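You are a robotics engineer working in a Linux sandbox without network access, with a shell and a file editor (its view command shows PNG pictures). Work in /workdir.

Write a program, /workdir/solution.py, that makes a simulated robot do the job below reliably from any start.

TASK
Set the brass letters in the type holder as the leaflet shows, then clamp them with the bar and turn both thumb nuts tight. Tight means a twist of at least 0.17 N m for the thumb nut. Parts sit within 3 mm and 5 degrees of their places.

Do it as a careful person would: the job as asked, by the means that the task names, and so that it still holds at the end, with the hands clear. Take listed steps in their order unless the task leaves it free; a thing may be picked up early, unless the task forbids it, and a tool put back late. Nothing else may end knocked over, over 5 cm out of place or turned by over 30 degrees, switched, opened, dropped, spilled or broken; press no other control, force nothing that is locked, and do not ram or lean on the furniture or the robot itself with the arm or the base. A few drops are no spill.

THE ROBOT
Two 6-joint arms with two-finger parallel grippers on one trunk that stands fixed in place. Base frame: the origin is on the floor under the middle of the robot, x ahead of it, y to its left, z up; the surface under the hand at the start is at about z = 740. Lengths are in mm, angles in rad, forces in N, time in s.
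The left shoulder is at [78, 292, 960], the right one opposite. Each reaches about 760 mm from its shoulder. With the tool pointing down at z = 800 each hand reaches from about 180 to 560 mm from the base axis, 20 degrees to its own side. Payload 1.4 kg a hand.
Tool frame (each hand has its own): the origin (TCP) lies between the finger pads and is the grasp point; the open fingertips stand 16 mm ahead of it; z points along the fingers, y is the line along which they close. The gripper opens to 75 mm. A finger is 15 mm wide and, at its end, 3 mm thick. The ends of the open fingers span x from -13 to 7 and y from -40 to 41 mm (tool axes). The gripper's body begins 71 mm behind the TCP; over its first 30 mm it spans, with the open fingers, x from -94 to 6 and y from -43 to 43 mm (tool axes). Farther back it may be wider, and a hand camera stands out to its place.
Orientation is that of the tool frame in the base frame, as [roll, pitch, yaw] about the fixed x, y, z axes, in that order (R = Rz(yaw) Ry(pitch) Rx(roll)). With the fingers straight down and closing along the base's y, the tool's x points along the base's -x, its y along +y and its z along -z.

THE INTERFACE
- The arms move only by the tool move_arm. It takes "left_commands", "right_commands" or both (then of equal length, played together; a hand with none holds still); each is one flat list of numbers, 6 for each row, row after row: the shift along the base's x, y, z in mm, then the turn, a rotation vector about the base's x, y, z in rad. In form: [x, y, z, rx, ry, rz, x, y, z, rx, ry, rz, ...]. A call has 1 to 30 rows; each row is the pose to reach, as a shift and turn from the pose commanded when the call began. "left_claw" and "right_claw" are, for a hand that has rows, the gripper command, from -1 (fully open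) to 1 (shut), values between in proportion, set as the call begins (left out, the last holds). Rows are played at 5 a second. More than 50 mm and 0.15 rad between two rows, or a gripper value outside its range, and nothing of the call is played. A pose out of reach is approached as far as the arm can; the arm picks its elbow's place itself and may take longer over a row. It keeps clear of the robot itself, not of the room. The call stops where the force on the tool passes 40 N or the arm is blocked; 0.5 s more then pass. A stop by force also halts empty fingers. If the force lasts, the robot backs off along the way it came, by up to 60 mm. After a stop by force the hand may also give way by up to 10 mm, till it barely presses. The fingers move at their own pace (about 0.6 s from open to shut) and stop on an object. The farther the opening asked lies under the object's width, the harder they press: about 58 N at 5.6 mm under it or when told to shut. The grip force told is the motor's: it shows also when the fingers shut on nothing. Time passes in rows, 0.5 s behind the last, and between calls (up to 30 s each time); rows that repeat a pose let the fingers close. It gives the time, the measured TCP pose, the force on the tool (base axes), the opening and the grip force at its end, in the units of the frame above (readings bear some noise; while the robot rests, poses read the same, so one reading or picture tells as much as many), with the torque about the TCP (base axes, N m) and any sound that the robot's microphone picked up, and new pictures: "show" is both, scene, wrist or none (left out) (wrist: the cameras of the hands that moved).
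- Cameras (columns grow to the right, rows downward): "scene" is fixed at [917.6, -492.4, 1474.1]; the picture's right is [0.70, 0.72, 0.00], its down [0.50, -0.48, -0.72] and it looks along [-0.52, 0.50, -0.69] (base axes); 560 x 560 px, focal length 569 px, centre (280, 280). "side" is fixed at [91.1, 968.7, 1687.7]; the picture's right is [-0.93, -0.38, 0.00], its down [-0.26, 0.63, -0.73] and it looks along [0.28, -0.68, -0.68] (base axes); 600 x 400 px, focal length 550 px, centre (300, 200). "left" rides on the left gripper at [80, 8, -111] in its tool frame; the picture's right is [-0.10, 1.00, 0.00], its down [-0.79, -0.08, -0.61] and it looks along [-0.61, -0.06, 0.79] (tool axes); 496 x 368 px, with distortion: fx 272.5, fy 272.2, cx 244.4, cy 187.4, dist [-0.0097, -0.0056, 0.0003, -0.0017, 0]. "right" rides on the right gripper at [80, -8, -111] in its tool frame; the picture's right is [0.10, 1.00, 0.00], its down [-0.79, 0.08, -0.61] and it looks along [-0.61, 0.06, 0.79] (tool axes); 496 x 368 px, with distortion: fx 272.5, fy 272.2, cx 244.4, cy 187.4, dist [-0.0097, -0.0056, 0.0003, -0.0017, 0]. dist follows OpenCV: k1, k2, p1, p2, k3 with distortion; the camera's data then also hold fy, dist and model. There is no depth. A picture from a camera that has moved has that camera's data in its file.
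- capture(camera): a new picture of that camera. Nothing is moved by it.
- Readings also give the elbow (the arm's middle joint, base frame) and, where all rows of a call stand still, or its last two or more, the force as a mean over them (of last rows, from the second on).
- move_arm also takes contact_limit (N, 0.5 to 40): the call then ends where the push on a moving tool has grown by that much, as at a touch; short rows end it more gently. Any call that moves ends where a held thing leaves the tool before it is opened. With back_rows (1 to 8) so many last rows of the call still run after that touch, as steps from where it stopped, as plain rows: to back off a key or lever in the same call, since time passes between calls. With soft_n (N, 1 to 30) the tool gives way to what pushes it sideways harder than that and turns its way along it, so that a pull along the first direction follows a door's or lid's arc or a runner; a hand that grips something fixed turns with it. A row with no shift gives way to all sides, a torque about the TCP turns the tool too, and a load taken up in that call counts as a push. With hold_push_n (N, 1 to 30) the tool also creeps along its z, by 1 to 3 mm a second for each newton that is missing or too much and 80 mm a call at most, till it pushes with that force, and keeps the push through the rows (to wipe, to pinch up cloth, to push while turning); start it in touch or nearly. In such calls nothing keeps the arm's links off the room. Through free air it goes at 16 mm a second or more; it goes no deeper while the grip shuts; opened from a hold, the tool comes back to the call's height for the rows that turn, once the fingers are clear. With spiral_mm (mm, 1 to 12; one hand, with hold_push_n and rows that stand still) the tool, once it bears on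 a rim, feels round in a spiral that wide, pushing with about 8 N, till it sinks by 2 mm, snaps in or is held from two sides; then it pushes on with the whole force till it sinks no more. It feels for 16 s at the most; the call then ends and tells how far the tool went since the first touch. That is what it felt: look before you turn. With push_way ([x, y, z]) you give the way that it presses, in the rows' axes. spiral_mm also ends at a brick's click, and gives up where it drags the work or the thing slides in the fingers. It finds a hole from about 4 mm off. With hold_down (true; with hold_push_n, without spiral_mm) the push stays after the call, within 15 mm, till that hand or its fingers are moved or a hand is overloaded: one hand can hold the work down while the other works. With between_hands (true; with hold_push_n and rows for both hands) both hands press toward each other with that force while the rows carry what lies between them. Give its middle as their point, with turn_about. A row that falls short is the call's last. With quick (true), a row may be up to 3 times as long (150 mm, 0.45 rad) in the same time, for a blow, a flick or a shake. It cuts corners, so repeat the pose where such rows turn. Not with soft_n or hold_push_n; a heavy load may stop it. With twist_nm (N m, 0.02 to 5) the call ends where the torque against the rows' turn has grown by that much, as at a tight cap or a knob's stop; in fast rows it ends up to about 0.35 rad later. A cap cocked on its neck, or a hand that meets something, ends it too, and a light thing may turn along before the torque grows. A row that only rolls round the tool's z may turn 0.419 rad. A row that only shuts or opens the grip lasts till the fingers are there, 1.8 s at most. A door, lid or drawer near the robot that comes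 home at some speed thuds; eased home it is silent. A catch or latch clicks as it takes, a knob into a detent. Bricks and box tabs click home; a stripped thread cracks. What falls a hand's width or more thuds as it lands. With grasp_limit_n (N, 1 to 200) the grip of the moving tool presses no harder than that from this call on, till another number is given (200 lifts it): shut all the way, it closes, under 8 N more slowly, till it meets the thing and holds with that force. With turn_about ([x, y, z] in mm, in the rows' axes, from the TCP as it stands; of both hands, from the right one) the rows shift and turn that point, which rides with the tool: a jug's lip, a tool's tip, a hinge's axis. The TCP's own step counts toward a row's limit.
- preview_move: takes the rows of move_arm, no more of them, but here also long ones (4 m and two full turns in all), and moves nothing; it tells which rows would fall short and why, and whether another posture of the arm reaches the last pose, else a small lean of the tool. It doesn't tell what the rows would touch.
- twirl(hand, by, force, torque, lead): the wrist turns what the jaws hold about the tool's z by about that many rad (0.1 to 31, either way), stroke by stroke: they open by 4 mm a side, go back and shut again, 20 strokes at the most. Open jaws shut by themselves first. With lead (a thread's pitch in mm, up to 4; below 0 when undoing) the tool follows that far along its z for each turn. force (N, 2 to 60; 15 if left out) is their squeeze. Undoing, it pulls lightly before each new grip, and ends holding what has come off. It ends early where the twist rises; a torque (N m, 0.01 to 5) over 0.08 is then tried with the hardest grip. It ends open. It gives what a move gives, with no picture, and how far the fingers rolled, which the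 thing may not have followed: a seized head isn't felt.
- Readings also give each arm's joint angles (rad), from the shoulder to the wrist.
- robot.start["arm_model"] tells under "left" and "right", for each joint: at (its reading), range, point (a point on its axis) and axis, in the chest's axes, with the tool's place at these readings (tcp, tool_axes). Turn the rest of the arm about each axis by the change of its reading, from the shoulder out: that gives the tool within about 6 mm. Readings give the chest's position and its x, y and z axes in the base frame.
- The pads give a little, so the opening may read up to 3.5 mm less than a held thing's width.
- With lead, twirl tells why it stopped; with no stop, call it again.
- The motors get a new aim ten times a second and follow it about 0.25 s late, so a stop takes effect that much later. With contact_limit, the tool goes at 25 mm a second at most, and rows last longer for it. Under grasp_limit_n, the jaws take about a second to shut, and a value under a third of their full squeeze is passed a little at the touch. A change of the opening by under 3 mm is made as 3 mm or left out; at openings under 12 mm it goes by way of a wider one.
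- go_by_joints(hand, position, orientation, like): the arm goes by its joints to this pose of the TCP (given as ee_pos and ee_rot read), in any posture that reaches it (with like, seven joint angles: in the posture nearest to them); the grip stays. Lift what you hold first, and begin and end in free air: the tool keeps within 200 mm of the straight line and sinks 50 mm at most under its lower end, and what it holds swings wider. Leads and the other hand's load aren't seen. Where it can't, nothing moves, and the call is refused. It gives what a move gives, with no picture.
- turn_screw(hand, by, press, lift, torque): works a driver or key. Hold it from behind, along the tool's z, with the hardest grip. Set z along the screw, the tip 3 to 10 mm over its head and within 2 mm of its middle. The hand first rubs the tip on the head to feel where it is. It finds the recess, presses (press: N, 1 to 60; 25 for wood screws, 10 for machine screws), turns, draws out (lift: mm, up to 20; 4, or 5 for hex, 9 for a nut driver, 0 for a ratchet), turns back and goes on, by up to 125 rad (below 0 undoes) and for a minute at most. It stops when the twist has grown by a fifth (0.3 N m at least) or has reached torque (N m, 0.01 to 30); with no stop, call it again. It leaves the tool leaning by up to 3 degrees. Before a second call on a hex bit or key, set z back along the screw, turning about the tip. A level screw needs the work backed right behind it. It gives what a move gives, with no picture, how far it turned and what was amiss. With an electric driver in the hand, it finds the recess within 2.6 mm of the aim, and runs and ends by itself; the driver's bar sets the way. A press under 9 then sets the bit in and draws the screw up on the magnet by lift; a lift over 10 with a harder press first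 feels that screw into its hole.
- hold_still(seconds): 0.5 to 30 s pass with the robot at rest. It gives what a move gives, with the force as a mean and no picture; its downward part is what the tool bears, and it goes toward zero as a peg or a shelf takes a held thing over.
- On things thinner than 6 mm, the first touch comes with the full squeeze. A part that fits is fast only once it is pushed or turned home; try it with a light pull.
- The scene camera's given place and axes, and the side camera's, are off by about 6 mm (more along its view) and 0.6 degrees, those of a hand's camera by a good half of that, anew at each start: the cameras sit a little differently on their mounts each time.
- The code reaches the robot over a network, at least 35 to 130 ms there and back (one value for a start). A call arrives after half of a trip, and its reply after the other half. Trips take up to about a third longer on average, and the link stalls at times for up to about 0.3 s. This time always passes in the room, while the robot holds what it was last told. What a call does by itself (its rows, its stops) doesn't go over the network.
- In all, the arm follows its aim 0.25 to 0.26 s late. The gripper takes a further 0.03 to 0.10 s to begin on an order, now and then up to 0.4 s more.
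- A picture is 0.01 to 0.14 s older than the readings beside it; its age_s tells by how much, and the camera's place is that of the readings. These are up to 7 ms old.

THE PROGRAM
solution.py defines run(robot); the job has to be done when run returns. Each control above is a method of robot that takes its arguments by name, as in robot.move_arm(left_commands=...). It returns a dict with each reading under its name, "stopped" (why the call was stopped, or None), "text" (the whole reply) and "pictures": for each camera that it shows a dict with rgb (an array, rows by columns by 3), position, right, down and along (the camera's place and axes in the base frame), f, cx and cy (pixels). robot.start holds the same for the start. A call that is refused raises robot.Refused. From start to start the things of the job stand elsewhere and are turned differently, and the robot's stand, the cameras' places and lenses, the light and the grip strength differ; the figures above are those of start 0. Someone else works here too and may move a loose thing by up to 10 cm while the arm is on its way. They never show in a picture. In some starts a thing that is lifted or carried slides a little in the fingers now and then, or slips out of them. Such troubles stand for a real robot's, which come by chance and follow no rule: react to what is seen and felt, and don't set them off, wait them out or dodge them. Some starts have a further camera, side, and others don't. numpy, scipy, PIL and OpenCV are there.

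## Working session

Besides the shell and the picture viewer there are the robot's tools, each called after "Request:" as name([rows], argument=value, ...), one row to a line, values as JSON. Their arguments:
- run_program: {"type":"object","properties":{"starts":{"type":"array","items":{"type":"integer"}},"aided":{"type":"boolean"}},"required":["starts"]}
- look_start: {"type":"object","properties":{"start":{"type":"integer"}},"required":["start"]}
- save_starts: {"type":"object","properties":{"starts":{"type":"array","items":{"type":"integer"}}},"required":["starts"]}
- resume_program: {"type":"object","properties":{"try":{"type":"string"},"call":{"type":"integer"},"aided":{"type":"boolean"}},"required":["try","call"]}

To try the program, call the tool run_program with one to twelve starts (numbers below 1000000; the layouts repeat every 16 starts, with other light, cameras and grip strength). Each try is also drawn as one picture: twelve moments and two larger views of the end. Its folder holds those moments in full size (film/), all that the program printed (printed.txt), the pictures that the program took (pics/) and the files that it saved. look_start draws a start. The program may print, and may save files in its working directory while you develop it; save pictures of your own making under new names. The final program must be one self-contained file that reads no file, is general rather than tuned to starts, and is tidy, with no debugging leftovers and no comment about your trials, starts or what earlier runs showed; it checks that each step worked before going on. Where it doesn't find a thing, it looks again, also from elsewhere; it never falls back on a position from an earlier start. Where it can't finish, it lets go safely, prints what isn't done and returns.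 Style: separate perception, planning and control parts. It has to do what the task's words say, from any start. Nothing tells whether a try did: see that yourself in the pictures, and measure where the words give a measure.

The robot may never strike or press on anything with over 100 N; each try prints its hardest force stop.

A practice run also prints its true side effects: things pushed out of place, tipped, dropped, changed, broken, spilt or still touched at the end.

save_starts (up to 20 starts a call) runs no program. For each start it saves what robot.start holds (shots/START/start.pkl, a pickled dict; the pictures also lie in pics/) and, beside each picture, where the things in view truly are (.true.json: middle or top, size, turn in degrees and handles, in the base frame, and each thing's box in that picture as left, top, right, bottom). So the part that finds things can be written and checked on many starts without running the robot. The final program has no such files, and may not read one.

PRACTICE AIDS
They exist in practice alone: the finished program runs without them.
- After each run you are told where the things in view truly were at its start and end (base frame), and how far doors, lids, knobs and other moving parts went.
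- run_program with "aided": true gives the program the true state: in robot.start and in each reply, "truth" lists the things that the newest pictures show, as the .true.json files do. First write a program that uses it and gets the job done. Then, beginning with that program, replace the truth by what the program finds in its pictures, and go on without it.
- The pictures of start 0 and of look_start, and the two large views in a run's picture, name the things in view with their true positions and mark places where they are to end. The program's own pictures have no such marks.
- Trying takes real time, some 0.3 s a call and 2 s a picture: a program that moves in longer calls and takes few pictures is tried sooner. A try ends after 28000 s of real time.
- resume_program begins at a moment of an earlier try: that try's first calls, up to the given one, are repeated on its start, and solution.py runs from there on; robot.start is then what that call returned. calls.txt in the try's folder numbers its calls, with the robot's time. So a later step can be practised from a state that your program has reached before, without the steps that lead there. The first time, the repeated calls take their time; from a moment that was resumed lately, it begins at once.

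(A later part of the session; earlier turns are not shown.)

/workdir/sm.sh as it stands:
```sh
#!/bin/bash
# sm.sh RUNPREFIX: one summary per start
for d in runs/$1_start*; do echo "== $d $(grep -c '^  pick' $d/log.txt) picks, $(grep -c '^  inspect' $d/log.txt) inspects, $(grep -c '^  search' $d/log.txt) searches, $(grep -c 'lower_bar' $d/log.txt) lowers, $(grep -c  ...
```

Request:
run_program(starts=[26,27,28,29,30,31,32,33,34,35,36,37])

```text
start 26: the program ran to its end; ended at 1839 s after 1002 calls; force stops 0; side effects: none; picture: runs/034_start26/film.png
truly, at the start (base frame, mm): type holder middle [430.0, -105.0, 758.0], turned -90.0 degrees; letter o block middle [530.0, 291.0, 763.0], turned 7.0 degrees; letter r block middle [476.0, 177.0, 763.0], turned 99.0 degrees; letter r block middle [497.0, -320.0, 763.0], turned -90.0 degrees; letter a block middle [485.0, 282.0, 763.0], turned -156.0 degrees; letter v block middle [302.0, -320.0, 763.0], turned -90.0 degrees; letter e block middle [527.0, 143.0, 763.0], turned 3.0 degrees; letter l block middle [231.0, 107.0, 755.0], turned 83.0 degrees; letter a block middle [242.0, 190.0, 755.0], turned 59.0 degrees; letter t block middle [367.0, -320.0, 763.0], turned -90.0 degrees; letter e block middle [493.0, 229.0, 763.0], turned -84.0 degrees; letter l block middle [228.0, 149.0, 755.0], turned 104.0 degrees; letter i block middle [279.0, 334.0, 746.0], turned 12.0 degrees; letter e block middle [393.0, 146.0, 763.0], turned 104.0 degrees; letter r block middle [487.0, -544.0, 755.0], turned -127.0 degrees; clamp bar middle [400.0, -470.0, 760.0], turned 0.0 degrees
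truly, at the end (base frame, mm): type holder middle [430.0, -105.0, 758.0], turned -90.0 degrees; letter o block middle [451.0, -165.0, 763.0], turned -90.0 degrees; letter r block middle [408.0, -53.0, 763.0], turned -90.0 degrees; letter r block middle [451.0, -144.0, 763.0], turned -90.0 degrees; letter a block middle [409.0, -159.0, 763.0], turned -90.0 degrees; letter v block middle [451.0, -83.0, 763.0], turned -90.0 degrees; letter e block middle [408.0, -120.0, 763.0], turned -90.0 degrees; letter l block middle [451.0, -46.0, 763.0], turned -90.0 degrees; letter a block middle [451.0, -104.0, 763.0], turned -90.0 degrees; letter t block middle [409.0, -139.0, 763.0], turned -90.0 degrees; letter e block middle [451.0, -63.0, 763.0], turned -90.0 degrees; letter l block middle [408.0, -103.0, 763.0], turned -90.0 degrees; letter i block middle [409.0, -88.0, 763.0], turned 90.0 degrees; letter e block middle [408.0, -72.0, 763.0], turned -90.0 degrees; letter r block middle [451.0, -124.0, 763.0], turned -90.0 degrees; clamp bar middle [430.0, -105.0, 763.0], turned 90.0 degrees
The type is set and clamped.
END t1839 call 1002 mishaps 1 rows ['ORRAVEL', 'ATELIER'] F!(443,110,763) P!(313,177,763)

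start 27: the program ran to its end; ended at 1719 s after 872 calls; force stops 0; side effects: none; picture: runs/034_start27/film.png
truly, at the start (base frame, mm): type holder middle [430.0, -105.0, 758.0], turned -90.0 degrees; letter o block middle [371.0, 292.0, 763.0], turned 31.0 degrees; letter r block middle [256.0, 136.0, 763.0], turned 5.0 degrees; letter r block middle [497.0, -320.0, 763.0], turned -90.0 degrees; letter a block middle [532.0, 295.0, 755.0], turned -87.0 degrees; letter v block middle [302.0, -320.0, 763.0], turned -90.0 degrees; letter e block middle [482.0, 131.0, 763.0], turned -155.0 degrees; letter l block middle [249.0, 199.0, 763.0], turned 0.0 degrees; letter a block middle [307.0, 123.0, 763.0], turned -10.0 degrees; letter t block middle [367.0, -320.0, 763.0], turned -90.0 degrees; letter e block middle [365.0, 74.0, 763.0], turned 164.0 degrees; letter l block middle [336.0, 177.0, 763.0], turned 122.0 degrees; letter i block middle [292.0, 53.0, 746.0], turned 155.0 degrees; letter e block middle [434.0, 162.0, 763.0], turned -42.0 degrees; letter r block middle [395.0, -551.0, 755.0], turned -20.0 degrees; clamp bar middle [400.0, -470.0, 760.0], turned 0.0 degrees
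truly, at the end (base frame, mm): type holder middle [430.0, -105.0, 758.0], turned -90.0 degrees; letter o block middle [451.0, -165.0, 763.0], turned -90.0 degrees; letter r block middle [451.0, -124.0, 763.0], turned -90.0 degrees; letter r block middle [451.0, -144.0, 763.0], turned -90.0 degrees; letter a block middle [408.0, -159.0, 763.0], turned -90.0 degrees; letter v block middle [451.0, -83.0, 763.0], turned -90.0 degrees; letter e block middle [409.0, -72.0, 763.0], turned -90.0 degrees; letter l block middle [451.0, -46.0, 763.0], turned -90.0 degrees; letter a block middle [451.0, -104.0, 763.0], turned -90.0 degrees; letter t block middle [408.0, -139.0, 763.0], turned -90.0 degrees; letter e block middle [451.0, -63.0, 763.0], turned -90.0 degrees; letter l block middle [409.0, -103.0, 763.0], turned -90.0 degrees; letter i block middle [409.0, -88.0, 763.0], turned 90.0 degrees; letter e block middle [408.0, -120.0, 763.0], turned -90.0 degrees; letter r block middle [409.0, -53.0, 763.0], turned -90.0 degrees; clamp bar middle [429.0, -106.0, 763.0], turned 90.0 degrees
The type is set and clamped.
END t1719 call 872 mishaps 0 rows ['ORRAVEL', 'ATELIER'] P!(289,191,763) F!(410,108,763)

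start 28: the program ran to its end; ended at 1738 s after 946 calls; force stops 0; side effects: none; picture: runs/034_start28/film.png
truly, at the start (base frame, mm): type holder middle [380.0, -55.0, 758.0], turned -90.0 degrees; letter o block middle [210.0, 345.0, 763.0], turned -43.0 degrees; letter r block middle [377.0, 242.0, 763.0], turned -121.0 degrees; letter r block middle [403.0, -502.0, 755.0], turned 167.0 degrees; letter a block middle [434.0, 331.0, 763.0], turned -118.0 degrees; letter v block middle [252.0, -270.0, 763.0], turned -90.0 degrees; letter e block middle [180.0, 249.0, 755.0], turned -57.0 degrees; letter l block middle [318.0, 235.0, 763.0], turned -90.0 degrees; letter a block middle [487.0, 219.0, 763.0], turned -48.0 degrees; letter t block middle [317.0, -270.0, 763.0], turned -90.0 degrees; letter e block middle [465.0, 284.0, 763.0], turned -37.0 degrees; letter l block middle [250.0, 192.0, 763.0], turned 22.0 degrees; letter i block middle [519.0, 313.0, 746.0], turned -136.0 degrees; letter e block middle [441.0, 234.0, 763.0], turned -29.0 degrees; letter r block middle [382.0, -270.0, 763.0], turned -90.0 degrees; clamp bar middle [350.0, -420.0, 760.0], turned 0.0 degrees
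truly, at the end (base frame, mm): type holder middle [380.0, -55.0, 758.0], turned -90.0 degrees; letter o block middle [401.0, -115.0, 763.0], turned 90.0 degrees; letter r block middle [359.0, -3.0, 763.0], turned -90.0 degrees; letter r block middle [401.0, -74.0, 763.0], turned -90.0 degrees; letter a block middle [359.0, -109.0, 763.0], turned -90.0 degrees; letter v block middle [401.0, -33.0, 763.0], turned -90.0 degrees; letter e block middle [359.0, -22.0, 763.0], turned -90.0 degrees; letter l block middle [359.0, -53.0, 763.0], turned -90.0 degrees; letter a block middle [401.0, -54.0, 763.0], turned -90.0 degrees; letter t block middle [359.0, -89.0, 763.0], turned -90.0 degrees; letter e block middle [359.0, -70.0, 763.0], turned -90.0 degrees; letter l block middle [401.0, 4.0, 763.0], turned -90.0 degrees; letter i block middle [359.0, -38.0, 763.0], turned -90.0 degrees; letter e block middle [401.0, -13.0, 763.0], turned -90.0 degrees; letter r block middle [401.0, -94.0, 763.0], turned -90.0 degrees; clamp bar middle [380.0, -55.0, 763.0], turned 90.0 degrees
The type is set and clamped.
END t1738 call 946 mishaps 5 rows ['ORRAVEL', 'ATELIER'] F!(389,168,763) P!(259,236,763)

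start 29: the program ran to its end; ended at 2473 s after 1362 calls; force stops 0; side effects: none; picture: runs/034_start29/film.png
truly, at the start (base frame, mm): type holder middle [380.0, -55.0, 758.0], turned -90.0 degrees; letter o block middle [178.0, 261.0, 750.0], turned 129.0 degrees; letter r block middle [321.0, 246.0, 763.0], turned -28.0 degrees; letter r block middle [447.0, -270.0, 763.0], turned -90.0 degrees; letter a block middle [421.0, 299.0, 763.0], turned -44.0 degrees; letter v block middle [252.0, -270.0, 763.0], turned -90.0 degrees; letter e block middle [397.0, 247.0, 763.0], turned -33.0 degrees; letter l block middle [435.0, 167.0, 763.0], turned 21.0 degrees; letter a block middle [177.0, 178.0, 750.0], turned -2.0 degrees; letter t block middle [193.0, -489.0, 755.0], turned 178.0 degrees; letter e block middle [342.0, 135.0, 763.0], turned -69.0 degrees; letter l block middle [179.0, 221.0, 755.0], turned 99.0 degrees; letter i block middle [283.0, 271.0, 763.0], turned 149.0 degrees; letter e block middle [517.0, 224.0, 749.0], turned -168.0 degrees; letter r block middle [417.0, -505.0, 755.0], turned 19.0 degrees; clamp bar middle [350.0, -420.0, 760.0], turned 0.0 degrees
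truly, at the end (base frame, mm): type holder middle [380.0, -55.0, 758.0], turned -90.0 degrees; letter o block middle [400.0, -115.0, 763.0], turned 90.0 degrees; letter r block middle [401.0, -74.0, 763.0], turned -90.0 degrees; letter r block middle [401.0, -94.0, 763.0], turned -90.0 degrees; letter a block middle [401.0, -54.0, 763.0], turned -90.0 degrees; letter v block middle [401.0, -33.0, 763.0], turned -90.0 degrees; letter e block middle [401.0, -13.0, 763.0], turned -90.0 degrees; letter l block middle [401.0, 5.0, 763.0], turned -90.0 degrees; letter a block middle [359.0, -109.0, 763.0], turned -90.0 degrees; letter t block middle [359.0, -89.0, 763.0], turned -90.0 degrees; letter e block middle [359.0, -70.0, 763.0], turned -90.0 degrees; letter l block middle [359.0, -53.0, 763.0], turned -90.0 degrees; letter i block middle [359.0, -38.0, 763.0], turned 90.0 degrees; letter e block middle [359.0, -22.0, 763.0], turned -90.0 degrees; letter r block middle [359.0, -3.0, 763.0], turned -90.0 degrees; clamp bar middle [380.0, -56.0, 763.0], turned 90.0 degrees
The type is set and clamped.
END t2473 call 1362 mishaps 7 rows ['ORRAVEL', 'ATELIER'] F!(385,159,763) P!(258,234,763)

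start 30: the program ran to its end; ended at 1322 s after 1204 calls; force stops 0; side effects: none; picture: runs/034_start30/film.png
truly, at the start (base frame, mm): type holder middle [480.0, -5.0, 758.0], turned -90.0 degrees; letter o block middle [463.0, 434.0, 750.0], turned -10.0 degrees; letter r block middle [532.0, 209.0, 763.0], turned 140.0 degrees; letter r block middle [547.0, -220.0, 763.0], turned -90.0 degrees; letter a block middle [505.0, 383.0, 763.0], turned -108.0 degrees; letter v block middle [352.0, -220.0, 763.0], turned -90.0 degrees; letter e block middle [277.0, 259.0, 755.0], turned -157.0 degrees; letter l block middle [395.0, 260.0, 763.0], turned -115.0 degrees; letter a block middle [523.0, 285.0, 763.0], turned 1.0 degrees; letter t block middle [281.0, -245.0, 755.0], turned -81.0 degrees; letter e block middle [536.0, 146.0, 749.0], turned -99.0 degrees; letter l block middle [593.0, 195.0, 763.0], turned 120.0 degrees; letter i block middle [446.0, 307.0, 763.0], turned 69.0 degrees; letter e block middle [592.0, 241.0, 763.0], turned -105.0 degrees; letter r block middle [482.0, -220.0, 763.0], turned -90.0 degrees; clamp bar middle [450.0, -370.0, 760.0], turned 0.0 degrees
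truly, at the end (base frame, mm): type holder middle [480.0, -5.0, 758.0], turned -90.0 degrees; letter o block middle [463.0, 434.0, 750.0], turned -10.0 degrees; letter r block middle [550.0, 233.0, 763.0], turned 141.0 degrees; letter r block middle [547.0, -220.0, 763.0], turned -90.0 degrees; letter a block middle [505.0, 383.0, 763.0], turned -108.0 degrees; letter v block middle [352.0, -220.0, 763.0], turned -90.0 degrees; letter e block middle [277.0, 259.0, 755.0], turned -157.0 degrees; letter l block middle [395.0, 260.0, 763.0], turned -115.0 degrees; letter a block middle [523.0, 285.0, 763.0], turned 1.0 degrees; letter t block middle [281.0, -245.0, 755.0], turned -81.0 degrees; letter e block middle [536.0, 146.0, 749.0], turned -99.0 degrees; letter l block middle [593.0, 195.0, 763.0], turned 120.0 degrees; letter i block middle [446.0, 307.0, 763.0], turned 69.0 degrees; letter e block middle [592.0, 241.0, 763.0], turned -105.0 degrees; letter r block middle [482.0, -220.0, 763.0], turned -90.0 degrees; clamp bar middle [450.0, -370.0, 760.0], turned 0.0 degrees
DEV LIMIT
END t1322 call 1204 mishaps 25 rows ['', ''] I!(447,293,763) F!(482,201,763) L?(527,127,748 t90) A!(511,365,763) E!(589,217,763) L

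start 31: the program ran to its end; ended at 1673 s after 931 calls; force stops 0; side effects: none; picture: runs/034_start31/film.png
truly, at the start (base frame, mm): type holder middle [430.0, -105.0, 758.0], turned -90.0 degrees; letter o block middle [277.0, 280.0, 763.0], turned 99.0 degrees; letter r block middle [303.0, 120.0, 763.0], turned -90.0 degrees; letter r block middle [483.0, -550.0, 755.0], turned -167.0 degrees; letter a block middle [345.0, 277.0, 763.0], turned -92.0 degrees; letter v block middle [237.0, -391.0, 758.0], turned -115.0 degrees; letter e block middle [364.0, 173.0, 763.0], turned 164.0 degrees; letter l block middle [572.0, 158.0, 748.0], turned -158.0 degrees; letter a block middle [465.0, 160.0, 763.0], turned -141.0 degrees; letter t block middle [367.0, -320.0, 763.0], turned -90.0 degrees; letter e block middle [512.0, 209.0, 763.0], turned -160.0 degrees; letter l block middle [234.0, 99.0, 755.0], turned 57.0 degrees; letter i block middle [374.0, 45.0, 746.0], turned 104.0 degrees; letter e block middle [215.0, 166.0, 750.0], turned 100.0 degrees; letter r block middle [432.0, -320.0, 763.0], turned -90.0 degrees; clamp bar middle [400.0, -470.0, 760.0], turned 0.0 degrees
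truly, at the end (base frame, mm): type holder middle [430.0, -105.0, 758.0], turned -90.0 degrees; letter o block middle [451.0, -165.0, 763.0], turned 90.0 degrees; letter r block middle [451.0, -124.0, 763.0], turned -90.0 degrees; letter r block middle [483.0, -550.0, 755.0], turned -167.0 degrees; letter a block middle [451.0, -104.0, 763.0], turned -90.0 degrees; letter v block middle [451.0, -83.0, 763.0], turned -90.0 degrees; letter e block middle [409.0, -120.0, 763.0], turned -90.0 degrees; letter l block middle [402.0, 213.0, 756.0], turned 51.0 degrees; letter a block middle [409.0, -159.0, 763.0], turned -90.0 degrees; letter t block middle [409.0, -139.0, 763.0], turned -90.0 degrees; letter e block middle [451.0, -63.0, 763.0], turned -90.0 degrees; letter l block middle [451.0, -45.0, 763.0], turned -90.0 degrees; letter i block middle [296.0, -62.0, 746.0], turned -51.0 degrees; letter e block middle [359.0, 136.0, 763.0], turned -31.0 degrees; letter r block middle [451.0, -144.0, 763.0], turned -90.0 degrees; clamp bar middle [400.0, -470.0, 760.0], turned 0.0 degrees
Not done: setting LIER of ATELIER; laying the bar; tightening the right nut; tightening the left nut.
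END t1672 call 931 mishaps 6 rows ['ORRAVEL', 'ATE'] F!(429,128,763) P!(297,189,763) bar(410,-465,760) nut(437,-363,753) nut!(528,

start 32: the program ran to its end; ended at 2779 s after 1502 calls; force stops 0; side effects: none; picture: runs/034_start32/film.png
truly, at the start (base frame, mm): type holder middle [480.0, -5.0, 758.0], turned -90.0 degrees; letter o block middle [311.0, 354.0, 763.0], turned 70.0 degrees; letter r block middle [412.0, 258.0, 763.0], turned -102.0 degrees; letter r block middle [547.0, -220.0, 763.0], turned -90.0 degrees; letter a block middle [536.0, 395.0, 763.0], turned -89.0 degrees; letter v block middle [352.0, -220.0, 763.0], turned -90.0 degrees; letter e block middle [618.0, 265.0, 749.0], turned 98.0 degrees; letter l block middle [413.0, 293.0, 763.0], turned -91.0 degrees; letter a block middle [537.0, 218.0, 763.0], turned -90.0 degrees; letter t block middle [417.0, -220.0, 763.0], turned -90.0 degrees; letter e block middle [324.0, 152.0, 750.0], turned -7.0 degrees; letter l block middle [264.0, 256.0, 750.0], turned 110.0 degrees; letter i block middle [464.0, 436.0, 746.0], turned -51.0 degrees; letter e block middle [529.0, 256.0, 763.0], turned -138.0 degrees; letter r block middle [482.0, -220.0, 763.0], turned -90.0 degrees; clamp bar middle [450.0, -370.0, 760.0], turned 0.0 degrees
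truly, at the end (base frame, mm): type holder middle [480.0, -5.0, 758.0], turned -90.0 degrees; letter o block middle [501.0, -65.0, 763.0], turned -90.0 degrees; letter r block middle [501.0, -24.0, 763.0], turned -90.0 degrees; letter r block middle [459.0, 47.0, 763.0], turned -90.0 degrees; letter a block middle [501.0, -4.0, 763.0], turned -90.0 degrees; letter v block middle [501.0, 17.0, 763.0], turned -90.0 degrees; letter e block middle [459.0, -20.0, 763.0], turned -90.0 degrees; letter l block middle [501.0, 54.0, 763.0], turned -90.0 degrees; letter a block middle [458.0, -59.0, 763.0], turned -90.0 degrees; letter t block middle [458.0, -39.0, 763.0], turned -90.0 degrees; letter e block middle [459.0, 28.0, 763.0], turned -90.0 degrees; letter l block middle [459.0, -3.0, 763.0], turned -90.0 degrees; letter i block middle [459.0, 12.0, 763.0], turned -90.0 degrees; letter e block middle [501.0, 37.0, 763.0], turned -90.0 degrees; letter r block middle [501.0, -44.0, 763.0], turned -90.0 degrees; clamp bar middle [479.0, -5.0, 763.0], turned 90.0 degrees
The type is set and clamped.
END t2779 call 1502 mishaps 5 rows ['ORRAVEL', 'ATELIER'] F!(476,229,763) P!(346,296,763)

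start 33: the program ran to its end; ended at 2139 s after 1162 calls; force stops 0; side effects: none; picture: runs/034_start33/film.png
truly, at the start (base frame, mm): type holder middle [380.0, -55.0, 758.0], turned -90.0 degrees; letter o block middle [264.0, 304.0, 763.0], turned 100.0 degrees; letter r block middle [449.0, 175.0, 763.0], turned -152.0 degrees; letter r block middle [447.0, -270.0, 763.0], turned -90.0 degrees; letter a block middle [496.0, 355.0, 755.0], turned 179.0 degrees; letter v block middle [252.0, -270.0, 763.0], turned -90.0 degrees; letter e block middle [173.0, 232.0, 749.0], turned -37.0 degrees; letter l block middle [309.0, 152.0, 763.0], turned 141.0 degrees; letter a block middle [235.0, 191.0, 763.0], turned 39.0 degrees; letter t block middle [181.0, -336.0, 755.0], turned -50.0 degrees; letter e block middle [343.0, 341.0, 763.0], turned 161.0 degrees; letter l block middle [214.0, 155.0, 763.0], turned -99.0 degrees; letter i block middle [208.0, 300.0, 763.0], turned 179.0 degrees; letter e block middle [344.0, 219.0, 763.0], turned -101.0 degrees; letter r block middle [382.0, -270.0, 763.0], turned -90.0 degrees; clamp bar middle [350.0, -420.0, 760.0], turned 0.0 degrees
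truly, at the end (base frame, mm): type holder middle [380.0, -55.0, 758.0], turned -90.0 degrees; letter o block middle [401.0, -115.0, 763.0], turned 90.0 degrees; letter r block middle [359.0, -3.0, 763.0], turned -90.0 degrees; letter r block middle [401.0, -74.0, 763.0], turned -90.0 degrees; letter a block middle [358.0, -109.0, 763.0], turned -90.0 degrees; letter v block middle [401.0, -33.0, 763.0], turned -90.0 degrees; letter e block middle [359.0, -22.0, 763.0], turned -90.0 degrees; letter l block middle [359.0, -53.0, 763.0], turned -90.0 degrees; letter a block middle [401.0, -54.0, 763.0], turned -90.0 degrees; letter t block middle [359.0, -89.0, 763.0], turned -90.0 degrees; letter e block middle [359.0, -70.0, 763.0], turned -90.0 degrees; letter l block middle [401.0, 4.0, 763.0], turned -90.0 degrees; letter i block middle [359.0, -38.0, 763.0], turned -90.0 degrees; letter e block middle [401.0, -13.0, 763.0], turned -90.0 degrees; letter r block middle [401.0, -94.0, 763.0], turned -90.0 degrees; clamp bar middle [379.0, -55.0, 763.0], turned 90.0 degrees
The type is set and clamped.
END t2139 call 1162 mishaps 6 rows ['ORRAVEL', 'ATELIER'] F!(383,167,763) P!(254,236,763)

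start 34: the program ran to its end; ended at 2794 s after 1503 calls; force stops 0; side effects: none; picture: runs/034_start34/film.png
truly, at the start (base frame, mm): type holder middle [530.0, -5.0, 758.0], turned -90.0 degrees; letter o block middle [382.0, 335.0, 763.0], turned -170.0 degrees; letter r block middle [403.0, 220.0, 763.0], turned -90.0 degrees; letter r block middle [397.0, -459.0, 755.0], turned -74.0 degrees; letter a block middle [586.0, 424.0, 750.0], turned -57.0 degrees; letter v block middle [532.0, -453.0, 755.0], turned 13.0 degrees; letter e block middle [643.0, 297.0, 763.0], turned -98.0 degrees; letter l block middle [573.0, 274.0, 763.0], turned 79.0 degrees; letter a block middle [365.0, 287.0, 763.0], turned -179.0 degrees; letter t block middle [467.0, -220.0, 763.0], turned -90.0 degrees; letter e block middle [399.0, 180.0, 763.0], turned 166.0 degrees; letter l block middle [471.0, 250.0, 763.0], turned 120.0 degrees; letter i block middle [473.0, 140.0, 746.0], turned -28.0 degrees; letter e block middle [607.0, 219.0, 763.0], turned 28.0 degrees; letter r block middle [532.0, -220.0, 763.0], turned -90.0 degrees; clamp bar middle [500.0, -370.0, 760.0], turned 0.0 degrees
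truly, at the end (base frame, mm): type holder middle [530.0, -5.0, 758.0], turned -82.0 degrees; letter o block middle [559.0, -61.0, 763.0], turned -82.0 degrees; letter r block middle [553.0, -21.0, 763.0], turned -82.0 degrees; letter r block middle [502.0, 44.0, 763.0], turned -82.0 degrees; letter a block middle [550.0, -1.0, 763.0], turned -82.0 degrees; letter v block middle [547.0, 20.0, 763.0], turned -82.0 degrees; letter e block middle [505.0, 25.0, 763.0], turned -82.0 degrees; letter l block middle [509.0, -6.0, 763.0], turned -82.0 degrees; letter a block middle [517.0, -61.0, 763.0], turned -81.0 degrees; letter t block middle [514.0, -41.0, 763.0], turned -82.0 degrees; letter e block middle [511.0, -23.0, 763.0], turned -82.0 degrees; letter l block middle [542.0, 57.0, 763.0], turned -82.0 degrees; letter i block middle [507.0, 9.0, 763.0], turned 98.0 degrees; letter e block middle [545.0, 40.0, 763.0], turned -82.0 degrees; letter r block middle [556.0, -41.0, 763.0], turned -82.0 degrees; clamp bar middle [530.0, -6.0, 763.0], turned 99.0 degrees
Not done: tightening the right nut; tightening the left nut.
END t2794 call 1503 mishaps 12 rows ['ORRAVEL', 'ATELIER'] F!(534,220,763) P!(403,285,763) nut?(549,-121,761)

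start 35: the program ran to its end; ended at 1906 s after 1010 calls; force stops 0; side effects: none; picture: runs/034_start35/film.png
truly, at the start (base frame, mm): type holder middle [380.0, -5.0, 758.0], turned -90.0 degrees; letter o block middle [421.0, 327.0, 763.0], turned 94.0 degrees; letter r block middle [398.0, 227.0, 763.0], turned 38.0 degrees; letter r block middle [256.0, -435.0, 755.0], turned 105.0 degrees; letter a block middle [279.0, 332.0, 763.0], turned -130.0 degrees; letter v block middle [190.0, -242.0, 755.0], turned -13.0 degrees; letter e block middle [542.0, 258.0, 755.0], turned 81.0 degrees; letter l block middle [209.0, 233.0, 763.0], turned -2.0 degrees; letter a block middle [301.0, 267.0, 763.0], turned -64.0 degrees; letter t block middle [192.0, -292.0, 755.0], turned -87.0 degrees; letter e block middle [371.0, 362.0, 763.0], turned 26.0 degrees; letter l block middle [282.0, 217.0, 763.0], turned -89.0 degrees; letter i block middle [307.0, 130.0, 750.0], turned 4.0 degrees; letter e block middle [448.0, 260.0, 763.0], turned 102.0 degrees; letter r block middle [382.0, -220.0, 763.0], turned -90.0 degrees; clamp bar middle [350.0, -370.0, 760.0], turned 0.0 degrees
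truly, at the end (base frame, mm): type holder middle [380.0, -5.0, 758.0], turned -90.0 degrees; letter o block middle [401.0, -65.0, 763.0], turned -90.0 degrees; letter r block middle [359.0, 46.0, 763.0], turned -90.0 degrees; letter r block middle [401.0, -24.0, 763.0], turned -90.0 degrees; letter a block middle [359.0, -59.0, 763.0], turned -90.0 degrees; letter v block middle [401.0, 17.0, 763.0], turned -90.0 degrees; letter e block middle [359.0, -21.0, 763.0], turned -90.0 degrees; letter l block middle [359.0, -3.0, 763.0], turned -90.0 degrees; letter a block middle [401.0, -4.0, 763.0], turned -90.0 degrees; letter t block middle [359.0, -39.0, 763.0], turned -90.0 degrees; letter e block middle [401.0, 37.0, 763.0], turned -90.0 degrees; letter l block middle [401.0, 54.0, 763.0], turned -90.0 degrees; letter i block middle [359.0, 12.0, 763.0], turned 90.0 degrees; letter e block middle [359.0, 27.0, 763.0], turned -90.0 degrees; letter r block middle [401.0, -44.0, 763.0], turned -90.0 degrees; clamp bar middle [380.0, -5.0, 763.0], turned 90.0 degrees
The type is set and clamped.
END t1906 call 1010 mishaps 4 rows ['ORRAVEL', 'ATELIER'] P!(219,277,763) F!(349,211,763)

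start 36: the program ran to its end; ended at 2274 s after 1191 calls; force stops 0; side effects: none; picture: runs/034_start36/film.png
truly, at the start (base frame, mm): type holder middle [530.0, -5.0, 758.0], turned -90.0 degrees; letter o block middle [544.0, 435.0, 750.0], turned 157.0 degrees; letter r block middle [597.0, 263.0, 763.0], turned -131.0 degrees; letter r block middle [597.0, -220.0, 763.0], turned -90.0 degrees; letter a block middle [597.0, 311.0, 763.0], turned 134.0 degrees; letter v block middle [402.0, -220.0, 763.0], turned -90.0 degrees; letter e block middle [535.0, 257.0, 763.0], turned 37.0 degrees; letter l block middle [439.0, 254.0, 763.0], turned 87.0 degrees; letter a block middle [480.0, 279.0, 763.0], turned -44.0 degrees; letter t block middle [467.0, -220.0, 763.0], turned -90.0 degrees; letter e block middle [560.0, 357.0, 763.0], turned 11.0 degrees; letter l block middle [327.0, 202.0, 755.0], turned 43.0 degrees; letter i block middle [419.0, 140.0, 750.0], turned 173.0 degrees; letter e block middle [367.0, 296.0, 763.0], turned -165.0 degrees; letter r block middle [548.0, -459.0, 755.0], turned -126.0 degrees; clamp bar middle [500.0, -370.0, 760.0], turned 0.0 degrees
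truly, at the end (base frame, mm): type holder middle [530.0, -5.0, 758.0], turned -90.0 degrees; letter o block middle [551.0, -65.0, 763.0], turned -90.0 degrees; letter r block middle [509.0, 47.0, 763.0], turned -90.0 degrees; letter r block middle [551.0, -24.0, 763.0], turned -90.0 degrees; letter a block middle [508.0, -59.0, 763.0], turned -90.0 degrees; letter v block middle [551.0, 17.0, 763.0], turned -90.0 degrees; letter e block middle [509.0, -20.0, 763.0], turned -90.0 degrees; letter l block middle [509.0, -3.0, 763.0], turned -90.0 degrees; letter a block middle [551.0, -4.0, 763.0], turned -90.0 degrees; letter t block middle [509.0, -39.0, 763.0], turned -90.0 degrees; letter e block middle [551.0, 37.0, 763.0], turned -90.0 degrees; letter l block middle [551.0, 55.0, 763.0], turned -90.0 degrees; letter i block middle [509.0, 12.0, 763.0], turned -90.0 degrees; letter e block middle [509.0, 28.0, 763.0], turned -90.0 degrees; letter r block middle [550.0, -44.0, 763.0], turned -90.0 degrees; clamp bar middle [529.0, -6.0, 763.0], turned 90.0 degrees
The type is set and clamped.
END t2274 call 1191 mishaps 3 rows ['ORRAVEL', 'ATELIER'] F!(544,216,763) P!(414,283,763)

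start 37: the program ran to its end; ended at 1904 s after 985 calls; force stops 0; side effects: none; picture: runs/034_start37/film.png
truly, at the start (base frame, mm): type holder middle [480.0, -105.0, 758.0], turned -90.0 degrees; letter o block middle [353.0, 250.0, 763.0], turned -90.0 degrees; letter r block middle [353.0, 120.0, 763.0], turned -90.0 degrees; letter r block middle [547.0, -320.0, 763.0], turned -90.0 degrees; letter a block middle [423.0, 234.0, 763.0], turned 98.0 degrees; letter v block middle [458.0, -539.0, 755.0], turned 65.0 degrees; letter e block middle [534.0, 109.0, 763.0], turned 65.0 degrees; letter l block middle [523.0, 190.0, 763.0], turned -144.0 degrees; letter a block middle [586.0, 170.0, 763.0], turned 93.0 degrees; letter t block middle [282.0, -400.0, 755.0], turned 120.0 degrees; letter e block middle [416.0, 45.0, 750.0], turned 166.0 degrees; letter l block middle [308.0, 184.0, 763.0], turned -169.0 degrees; letter i block middle [413.0, 292.0, 763.0], turned -128.0 degrees; letter e block middle [424.0, 127.0, 763.0], turned 60.0 degrees; letter r block middle [482.0, -320.0, 763.0], turned -90.0 degrees; clamp bar middle [450.0, -470.0, 760.0], turned 0.0 degrees
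truly, at the end (base frame, mm): type holder middle [480.0, -105.0, 758.0], turned -90.0 degrees; letter o block middle [500.0, -165.0, 763.0], turned -90.0 degrees; letter r block middle [459.0, -53.0, 763.0], turned -90.0 degrees; letter r block middle [501.0, -124.0, 763.0], turned -90.0 degrees; letter a block middle [501.0, -104.0, 763.0], turned -90.0 degrees; letter v block middle [501.0, -83.0, 763.0], turned -90.0 degrees; letter e block middle [459.0, -121.0, 763.0], turned -90.0 degrees; letter l block middle [501.0, -46.0, 763.0], turned -90.0 degrees; letter a block middle [459.0, -159.0, 763.0], turned -90.0 degrees; letter t block middle [459.0, -139.0, 763.0], turned -90.0 degrees; letter e block middle [459.0, -72.0, 763.0], turned -90.0 degrees; letter l block middle [459.0, -103.0, 763.0], turned -90.0 degrees; letter i block middle [459.0, -88.0, 763.0], turned 90.0 degrees; letter e block middle [501.0, -63.0, 763.0], turned -90.0 degrees; letter r block middle [501.0, -144.0, 763.0], turned -90.0 degrees; clamp bar middle [480.0, -105.0, 763.0], turned 90.0 degrees
The type is set and clamped.
END t1904 call 985 mishaps 3 rows ['ORRAVEL', 'ATELIER'] F!(481,116,763) P!(352,182,763)
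```

```bash
cd /workdir; ./sm.sh 034 | cut -c1-150 | grep -v "STOPPED\|SOUND"; cat lg.sh tl.sh
```

```text
== runs/034_start26 23 picks, 3 inspects, 0 searches, 0 lowers, 15 touches, 0 make_room; END t1839 call 1002 mishaps 1 ro
      1 Trying again: the right arm stopped: stopped in row 23 (right hand): the held thing left the tool; the command
== runs/034_start27 20 picks, 5 inspects, 0 searches, 0 lowers, 8 touches, 0 make_room; END t1719 call 872 mishaps 0 row
== runs/034_start28 27 picks, 9 inspects, 3 searches, 0 lowers, 6 touches, 0 make_room; END t1738 call 946 mishaps 5 row
      2 Trying again: the left arm finds no way there.
      1 Trying again: the left arm stopped: out of reach.
      1 Trying again: the O is not as it was.
      1 Trying again: the E is not as it was.
== runs/034_start29 31 picks, 29 inspects, 13 searches, 1 lowers, 20 touches, 3 make_room; END t2473 call 1362 mishaps 7 ro
      1 Trying again: the right arm stopped: stopped in row 17 (right hand): the held thing left the tool; the command
      1 Trying again: the right arm stopped: out of reach.
      1 Trying again: the right arm cannot get at the L.
      1 Trying again: the left hand did not get hold of the T.
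      1 Trying again: the left arm stopped: stopped in row 9 (left hand): the held thing left the tool; the commanded 
      1 Trying again: the left arm stopped: stopped in row 8 (left hand): the held thing left the tool; the commanded 
      1 Trying again: the left arm stopped: stopped in row 7 (left hand): the held thing left the tool; the commanded 
== runs/034_start30 0 picks, 9 inspects, 0 searches, 0 lowers, 0 touches, 0 make_room; END t1322 call 1204 mishaps 25 r
     24 Trying again: the type holder was not found.
      1 Trying again: the right tray was not found.
      1 DEV LIMIT
== runs/034_start31 25 picks, 27 inspects, 45 searches, 0 lowers, 0 touches, 0 make_room; END t1672 call 931 mishaps 6 row
      2 Trying again: the right arm stopped: stopped in row 5 (right hand): the held thing left the tool; the commande
      2 Trying again: the left arm stopped: stopped in row 7 (left hand): the held thing left the tool; the commanded 
      2 Trying again: the V is not as it was.
      1 Not done: setting LIER of ATELIER; laying the bar; tightening the right nut; tightening the left nut.
== runs/034_start32 37 picks, 34 inspects, 1 searches, 2 lowers, 39 touches, 0 make_room; END t2779 call 1502 mishaps 5 ro
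      3 Trying again: the left arm stopped: stopped in row 6 (left hand): the held thing left the tool; the commanded 
      1 Trying again: the right arm stopped: stopped in row 7 (right hand): the held thing left the tool; the commande
      1 Trying again: the left arm stopped: stopped in row 7 (left hand): the held thing left the tool; the commanded 
== runs/034_start33 33 picks, 10 inspects, 0 searches, 2 lowers, 10 touches, 1 make_room; END t2139 call 1162 mishaps 6 ro
      4 Trying again: the left arm finds no way there.
      1 Trying again: the right arm stopped: out of reach.
      1 Trying again: the A is not as it was.
== runs/034_start34 38 picks, 56 inspects, 4 searches, 1 lowers, 15 touches, 12 make_room; END t2794 call 1503 mishaps 12 r
      5 Trying again: the right hand did not get hold of the nut.
      3 Trying again: the lump is fast on a stud.
      2 Trying again: the nut is fast on a stud.
      1 Trying again: the nut is not between the fingers.
      1 Trying again: the L is fast on a stud.
      1 Not done: tightening the right nut; tightening the left nut.
== runs/034_start35 27 picks, 11 inspects, 0 searches, 0 lowers, 8 touches, 0 make_room; END t1906 call 1010 mishaps 4 ro
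      1 Trying again: the right arm stopped: stopped in row 11 (right hand): the held thing left the tool; the command
      1 Trying again: the left arm stopped: stopped in row 6 (left hand): the held thing left the tool; the commanded 
      1 Trying again: the left arm stopped: stopped in row 5 (left hand): the held thing left the tool; the commanded 
      1 Trying again: the left arm stopped: stopped in row 4 (left hand): the held thing left the tool; the commanded 
== runs/034_start36 28 picks, 23 inspects, 1 searches, 1 lowers, 22 touches, 1 make_room; END t2274 call 1191 mishaps 3 ro
      1 Trying again: the right arm stopped: stopped in row 25 (right hand): the held thing left the tool; the command
      1 Trying again: the left hand did not get hold of the lump.
      1 Trying again: the T is not as it was.
== runs/034_start37 25 picks, 8 inspects, 0 searches, 0 lowers, 6 touches, 0 make_room; END t1904 call 985 mishaps 3 row
      2 Trying again: the L is not as it was.
      1 Trying again: the R is not as it was.
#!/bin/bash
# compact log: lg.sh run_dir
grep -v "^       " runs/$1/log.txt | awk '!/look #/' | sed -E 's/^  (recover|search) .*\[/  \1 [/; s/ cost [0-9.]+//; s/  \[t([0-9]+) c([0-9]+)\]/ @\1/; s/^ +//' | cut -c1-110 | awk '/^stands/&&/True/{next}{printf "%s%s", $0, (/^pick/||/^Trying/||/^recover/||/^inspect/)?"; ":"\n"}'
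#!/bin/bash
# tl.sh RUN [lines]: log from the bar on, without repeats
awk '/pick bar|seek_bar/{f=1} f' runs/$1/log.txt | grep -v "^     turn" | cut -c1-150 | head -${2:-90}
```

```bash
cd /workdir && cut -c1-200 runs/034_start30/log.txt | head -70
```

```text
  inspect lump?(522,131,753)  [t98 c70]
  inspect lump?(472,420,753)  [t115 c73]
  inspect lump?(350,271,761)  [t121 c76]
  inspect I?(527,125,746 t90)  [t126 c79]
  inspect V?(472,419,751 t90)  [t134 c82]
  inspect L?(393,250,758 t96)  [t145 c86]
  inspect lump?(535,219,761)  [t152 c89]
  inspect L?(527,126,748 t90)  [t159 c92]
  inspect V?(472,419,750 t96)  [t170 c96]
Trying again: the right tray was not found.
  recover I!(447,293,763) F!(482,201,763) L?(527,127,748 t90) A!(511,365,763) E!(589,217,763) L!(586,171,763) A!(523,265,763) V?(471,418,750 t96) E(274,256,755) P!(355,272,763) L!(394,249,763) R!(547,
survey done t216 [460.1 -20.9  -0.1 452.2 267.8  -0.    0.    0.    0. ]
I!(447,293,763) F!(482,201,763) L?(527,127,748 t90) A!(511,365,763) E!(589,217,763) L!(586,171,763) A!(523,265,763) V?(471,418,750 t96) E(274,256,755) P!(355,272,763) L!(394,249,763) R!(547,211,763)
Trying again: the type holder was not found.
  recover I!(447,293,763) F!(482,201,763) L?(527,127,748 t90) A!(511,365,763) E!(589,217,763) L!(586,171,763) A!(523,265,763) V?(471,418,750 t96) E(274,256,755) P!(355,272,763) L!(394,249,763) R!(547,
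Trying again: the type holder was not found.
  recover I!(447,293,763) F!(482,201,763) L?(527,127,748 t90) A!(511,365,763) E!(589,217,763) L!(586,171,763) A!(523,265,763) V?(471,418,750 t96) E(274,256,755) P!(355,272,763) L!(394,249,763) R!(547,
Trying again: the type holder was not found.
  recover I!(447,293,763) F!(482,201,763) L?(527,127,748 t90) A!(511,365,763) E!(589,217,763) L!(586,171,763) A!(523,265,763) V?(471,418,750 t96) E(274,256,755) P!(355,272,763) L!(394,249,763) R!(547,
Trying again: the type holder was not found.
  recover I!(447,293,763) F!(482,201,763) L?(527,127,748 t90) A!(511,365,763) E!(589,217,763) L!(586,171,763) A!(523,265,763) V?(471,418,750 t96) E(274,256,755) P!(355,272,763) L!(394,249,763) R!(547,
Trying again: the type holder was not found.
  recover I!(447,293,763) F!(482,201,763) L?(527,127,748 t90) A!(511,365,763) E!(589,217,763) L!(586,171,763) A!(523,265,763) V?(471,418,750 t96) E(274,256,755) P!(355,272,763) L!(394,249,763) R!(547,
Trying again: the type holder was not found.
  recover I!(447,293,763) F!(482,201,763) L?(527,127,748 t90) A!(511,365,763) E!(589,217,763) L!(586,171,763) A!(523,265,763) V?(471,418,750 t96) E(274,256,755) P!(355,272,763) L!(394,249,763) R!(547,
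Trying again: the type holder was not found.
  recover I!(447,293,763) F!(482,201,763) L?(527,127,748 t90) A!(511,365,763) E!(589,217,763) L!(586,171,763) A!(523,265,763) V?(471,418,750 t96) E(274,256,755) P!(355,272,763) L!(394,249,763) R!(547,
Trying again: the type holder was not found.
  recover I!(447,293,763) F!(482,201,763) L?(527,127,748 t90) A!(511,365,763) E!(589,217,763) L!(586,171,763) A!(523,265,763) V?(471,418,750 t96) E(274,256,755) P!(355,272,763) L!(394,249,763) R!(547,
Trying again: the type holder was not found.
  recover I!(447,293,763) F!(482,201,763) L?(527,127,748 t90) A!(511,365,763) E!(589,217,763) L!(586,171,763) A!(523,265,763) V?(471,418,750 t96) E(274,256,755) P!(355,272,763) L!(394,249,763) R!(547,
Trying again: the type holder was not found.
  recover I!(447,293,763) F!(482,201,763) L?(527,127,748 t90) A!(511,365,763) E!(589,217,763) L!(586,171,763) A!(523,265,763) V?(471,418,750 t96) E(274,256,755) P!(355,272,763) L!(394,249,763) R!(547,
Trying again: the type holder was not found.
  recover I!(447,293,763) F!(482,201,763) L?(527,127,748 t90) A!(511,365,763) E!(589,217,763) L!(586,171,763) A!(523,265,763) V?(471,418,750 t96) E(274,256,755) P!(355,272,763) L!(394,249,763) R!(547,
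Trying again: the type holder was not found.
  recover I!(447,293,763) F!(482,201,763) L?(527,127,748 t90) A!(511,365,763) E!(589,217,763) L!(586,171,763) A!(523,265,763) V?(471,418,750 t96) E(274,256,755) P!(355,272,763) L!(394,249,763) R!(547,
Trying again: the type holder was not found.
  recover I!(447,293,763) F!(482,201,763) L?(527,127,748 t90) A!(511,365,763) E!(589,217,763) L!(586,171,763) A!(523,265,763) V?(471,418,750 t96) E(274,256,755) P!(355,272,763) L!(394,249,763) R!(547,
Trying again: the type holder was not found.
  recover I!(447,293,763) F!(482,201,763) L?(527,127,748 t90) A!(511,365,763) E!(589,217,763) L!(586,171,763) A!(523,265,763) V?(471,418,750 t96) E(274,256,755) P!(355,272,763) L!(394,249,763) R!(547,
Trying again: the type holder was not found.
  recover I!(447,293,763) F!(482,201,763) L?(527,127,748 t90) A!(511,365,763) E!(589,217,763) L!(586,171,763) A!(523,265,763) V?(471,418,750 t96) E(274,256,755) P!(355,272,763) L!(394,249,763) R!(547,
Trying again: the type holder was not found.
  recover I!(447,293,763) F!(482,201,763) L?(527,127,748 t90) A!(511,365,763) E!(589,217,763) L!(586,171,763) A!(523,265,763) V?(471,418,750 t96) E(274,256,755) P!(355,272,763) L!(394,249,763) R!(547,
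Trying again: the type holder was not found.
  recover I!(447,293,763) F!(482,201,763) L?(527,127,748 t90) A!(511,365,763) E!(589,217,763) L!(586,171,763) A!(523,265,763) V?(471,418,750 t96) E(274,256,755) P!(355,272,763) L!(394,249,763) R!(547,
Trying again: the type holder was not found.
  recover I!(447,293,763) F!(482,201,763) L?(527,127,748 t90) A!(511,365,763) E!(589,217,763) L!(586,171,763) A!(523,265,763) V?(471,418,750 t96) E(274,256,755) P!(355,272,763) L!(394,249,763) R!(547,
Trying again: the type holder was not found.
  recover I!(447,293,763) F!(482,201,763) L?(527,127,748 t90) A!(511,365,763) E!(589,217,763) L!(586,171,763) A!(523,265,763) V?(471,418,750 t96) E(274,256,755) P!(355,272,763) L!(394,249,763) R!(547,
Trying again: the type holder was not found.
  recover I!(447,293,763) F!(482,201,763) L?(527,127,748 t90) A!(511,365,763) E!(589,217,763) L!(586,171,763) A!(523,265,763) V?(471,418,750 t96) E(274,256,755) P!(355,272,763) L!(394,249,763) R!(547,
Trying again: the type holder was not found.
  recover I!(447,293,763) F!(482,201,763) L?(527,127,748 t90) A!(511,365,763) E!(589,217,763) L!(586,171,763) A!(523,265,763) V?(471,418,750 t96) E(274,256,755) P!(355,272,763) L!(394,249,763) R!(547,
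Trying again: the type holder was not found.
  recover I!(447,293,763) F!(482,201,763) L?(527,127,748 t90) A!(511,365,763) E!(589,217,763) L!(586,171,763) A!(523,265,763) V?(471,418,750 t96) E(274,256,755) P!(355,272,763) L!(394,249,763) R!(547,
Trying again: the type holder was not found.
  recover I!(447,293,763) F!(482,201,763) L?(527,127,748 t90) A!(511,365,763) E!(589,217,763) L!(586,171,763) A!(523,265,763) V?(471,418,750 t96) E(274,256,755) P!(355,272,763) L!(394,249,763) R!(547,
Trying again: the type holder was not found.
  recover I!(447,293,763) F!(482,201,763) L?(527,127,748 t90) A!(511,365,763) E!(589,217,763) L!(586,171,763) A!(523,265,763) V?(471,418,750 t96) E(274,256,755) P!(355,272,763) L!(394,249,763) R!(547,
DEV LIMIT
END t1322 call 1204 mishaps 25 rows ['', ''] I!(447,293,763) F!(482,201,763) L?(527,127,748 t90) A!(511,365,763) E!(589,217,763) L!(586,171,763) A!(523,265,763) V?(471,418,750 t96) E(274,256,755) P!(3
```

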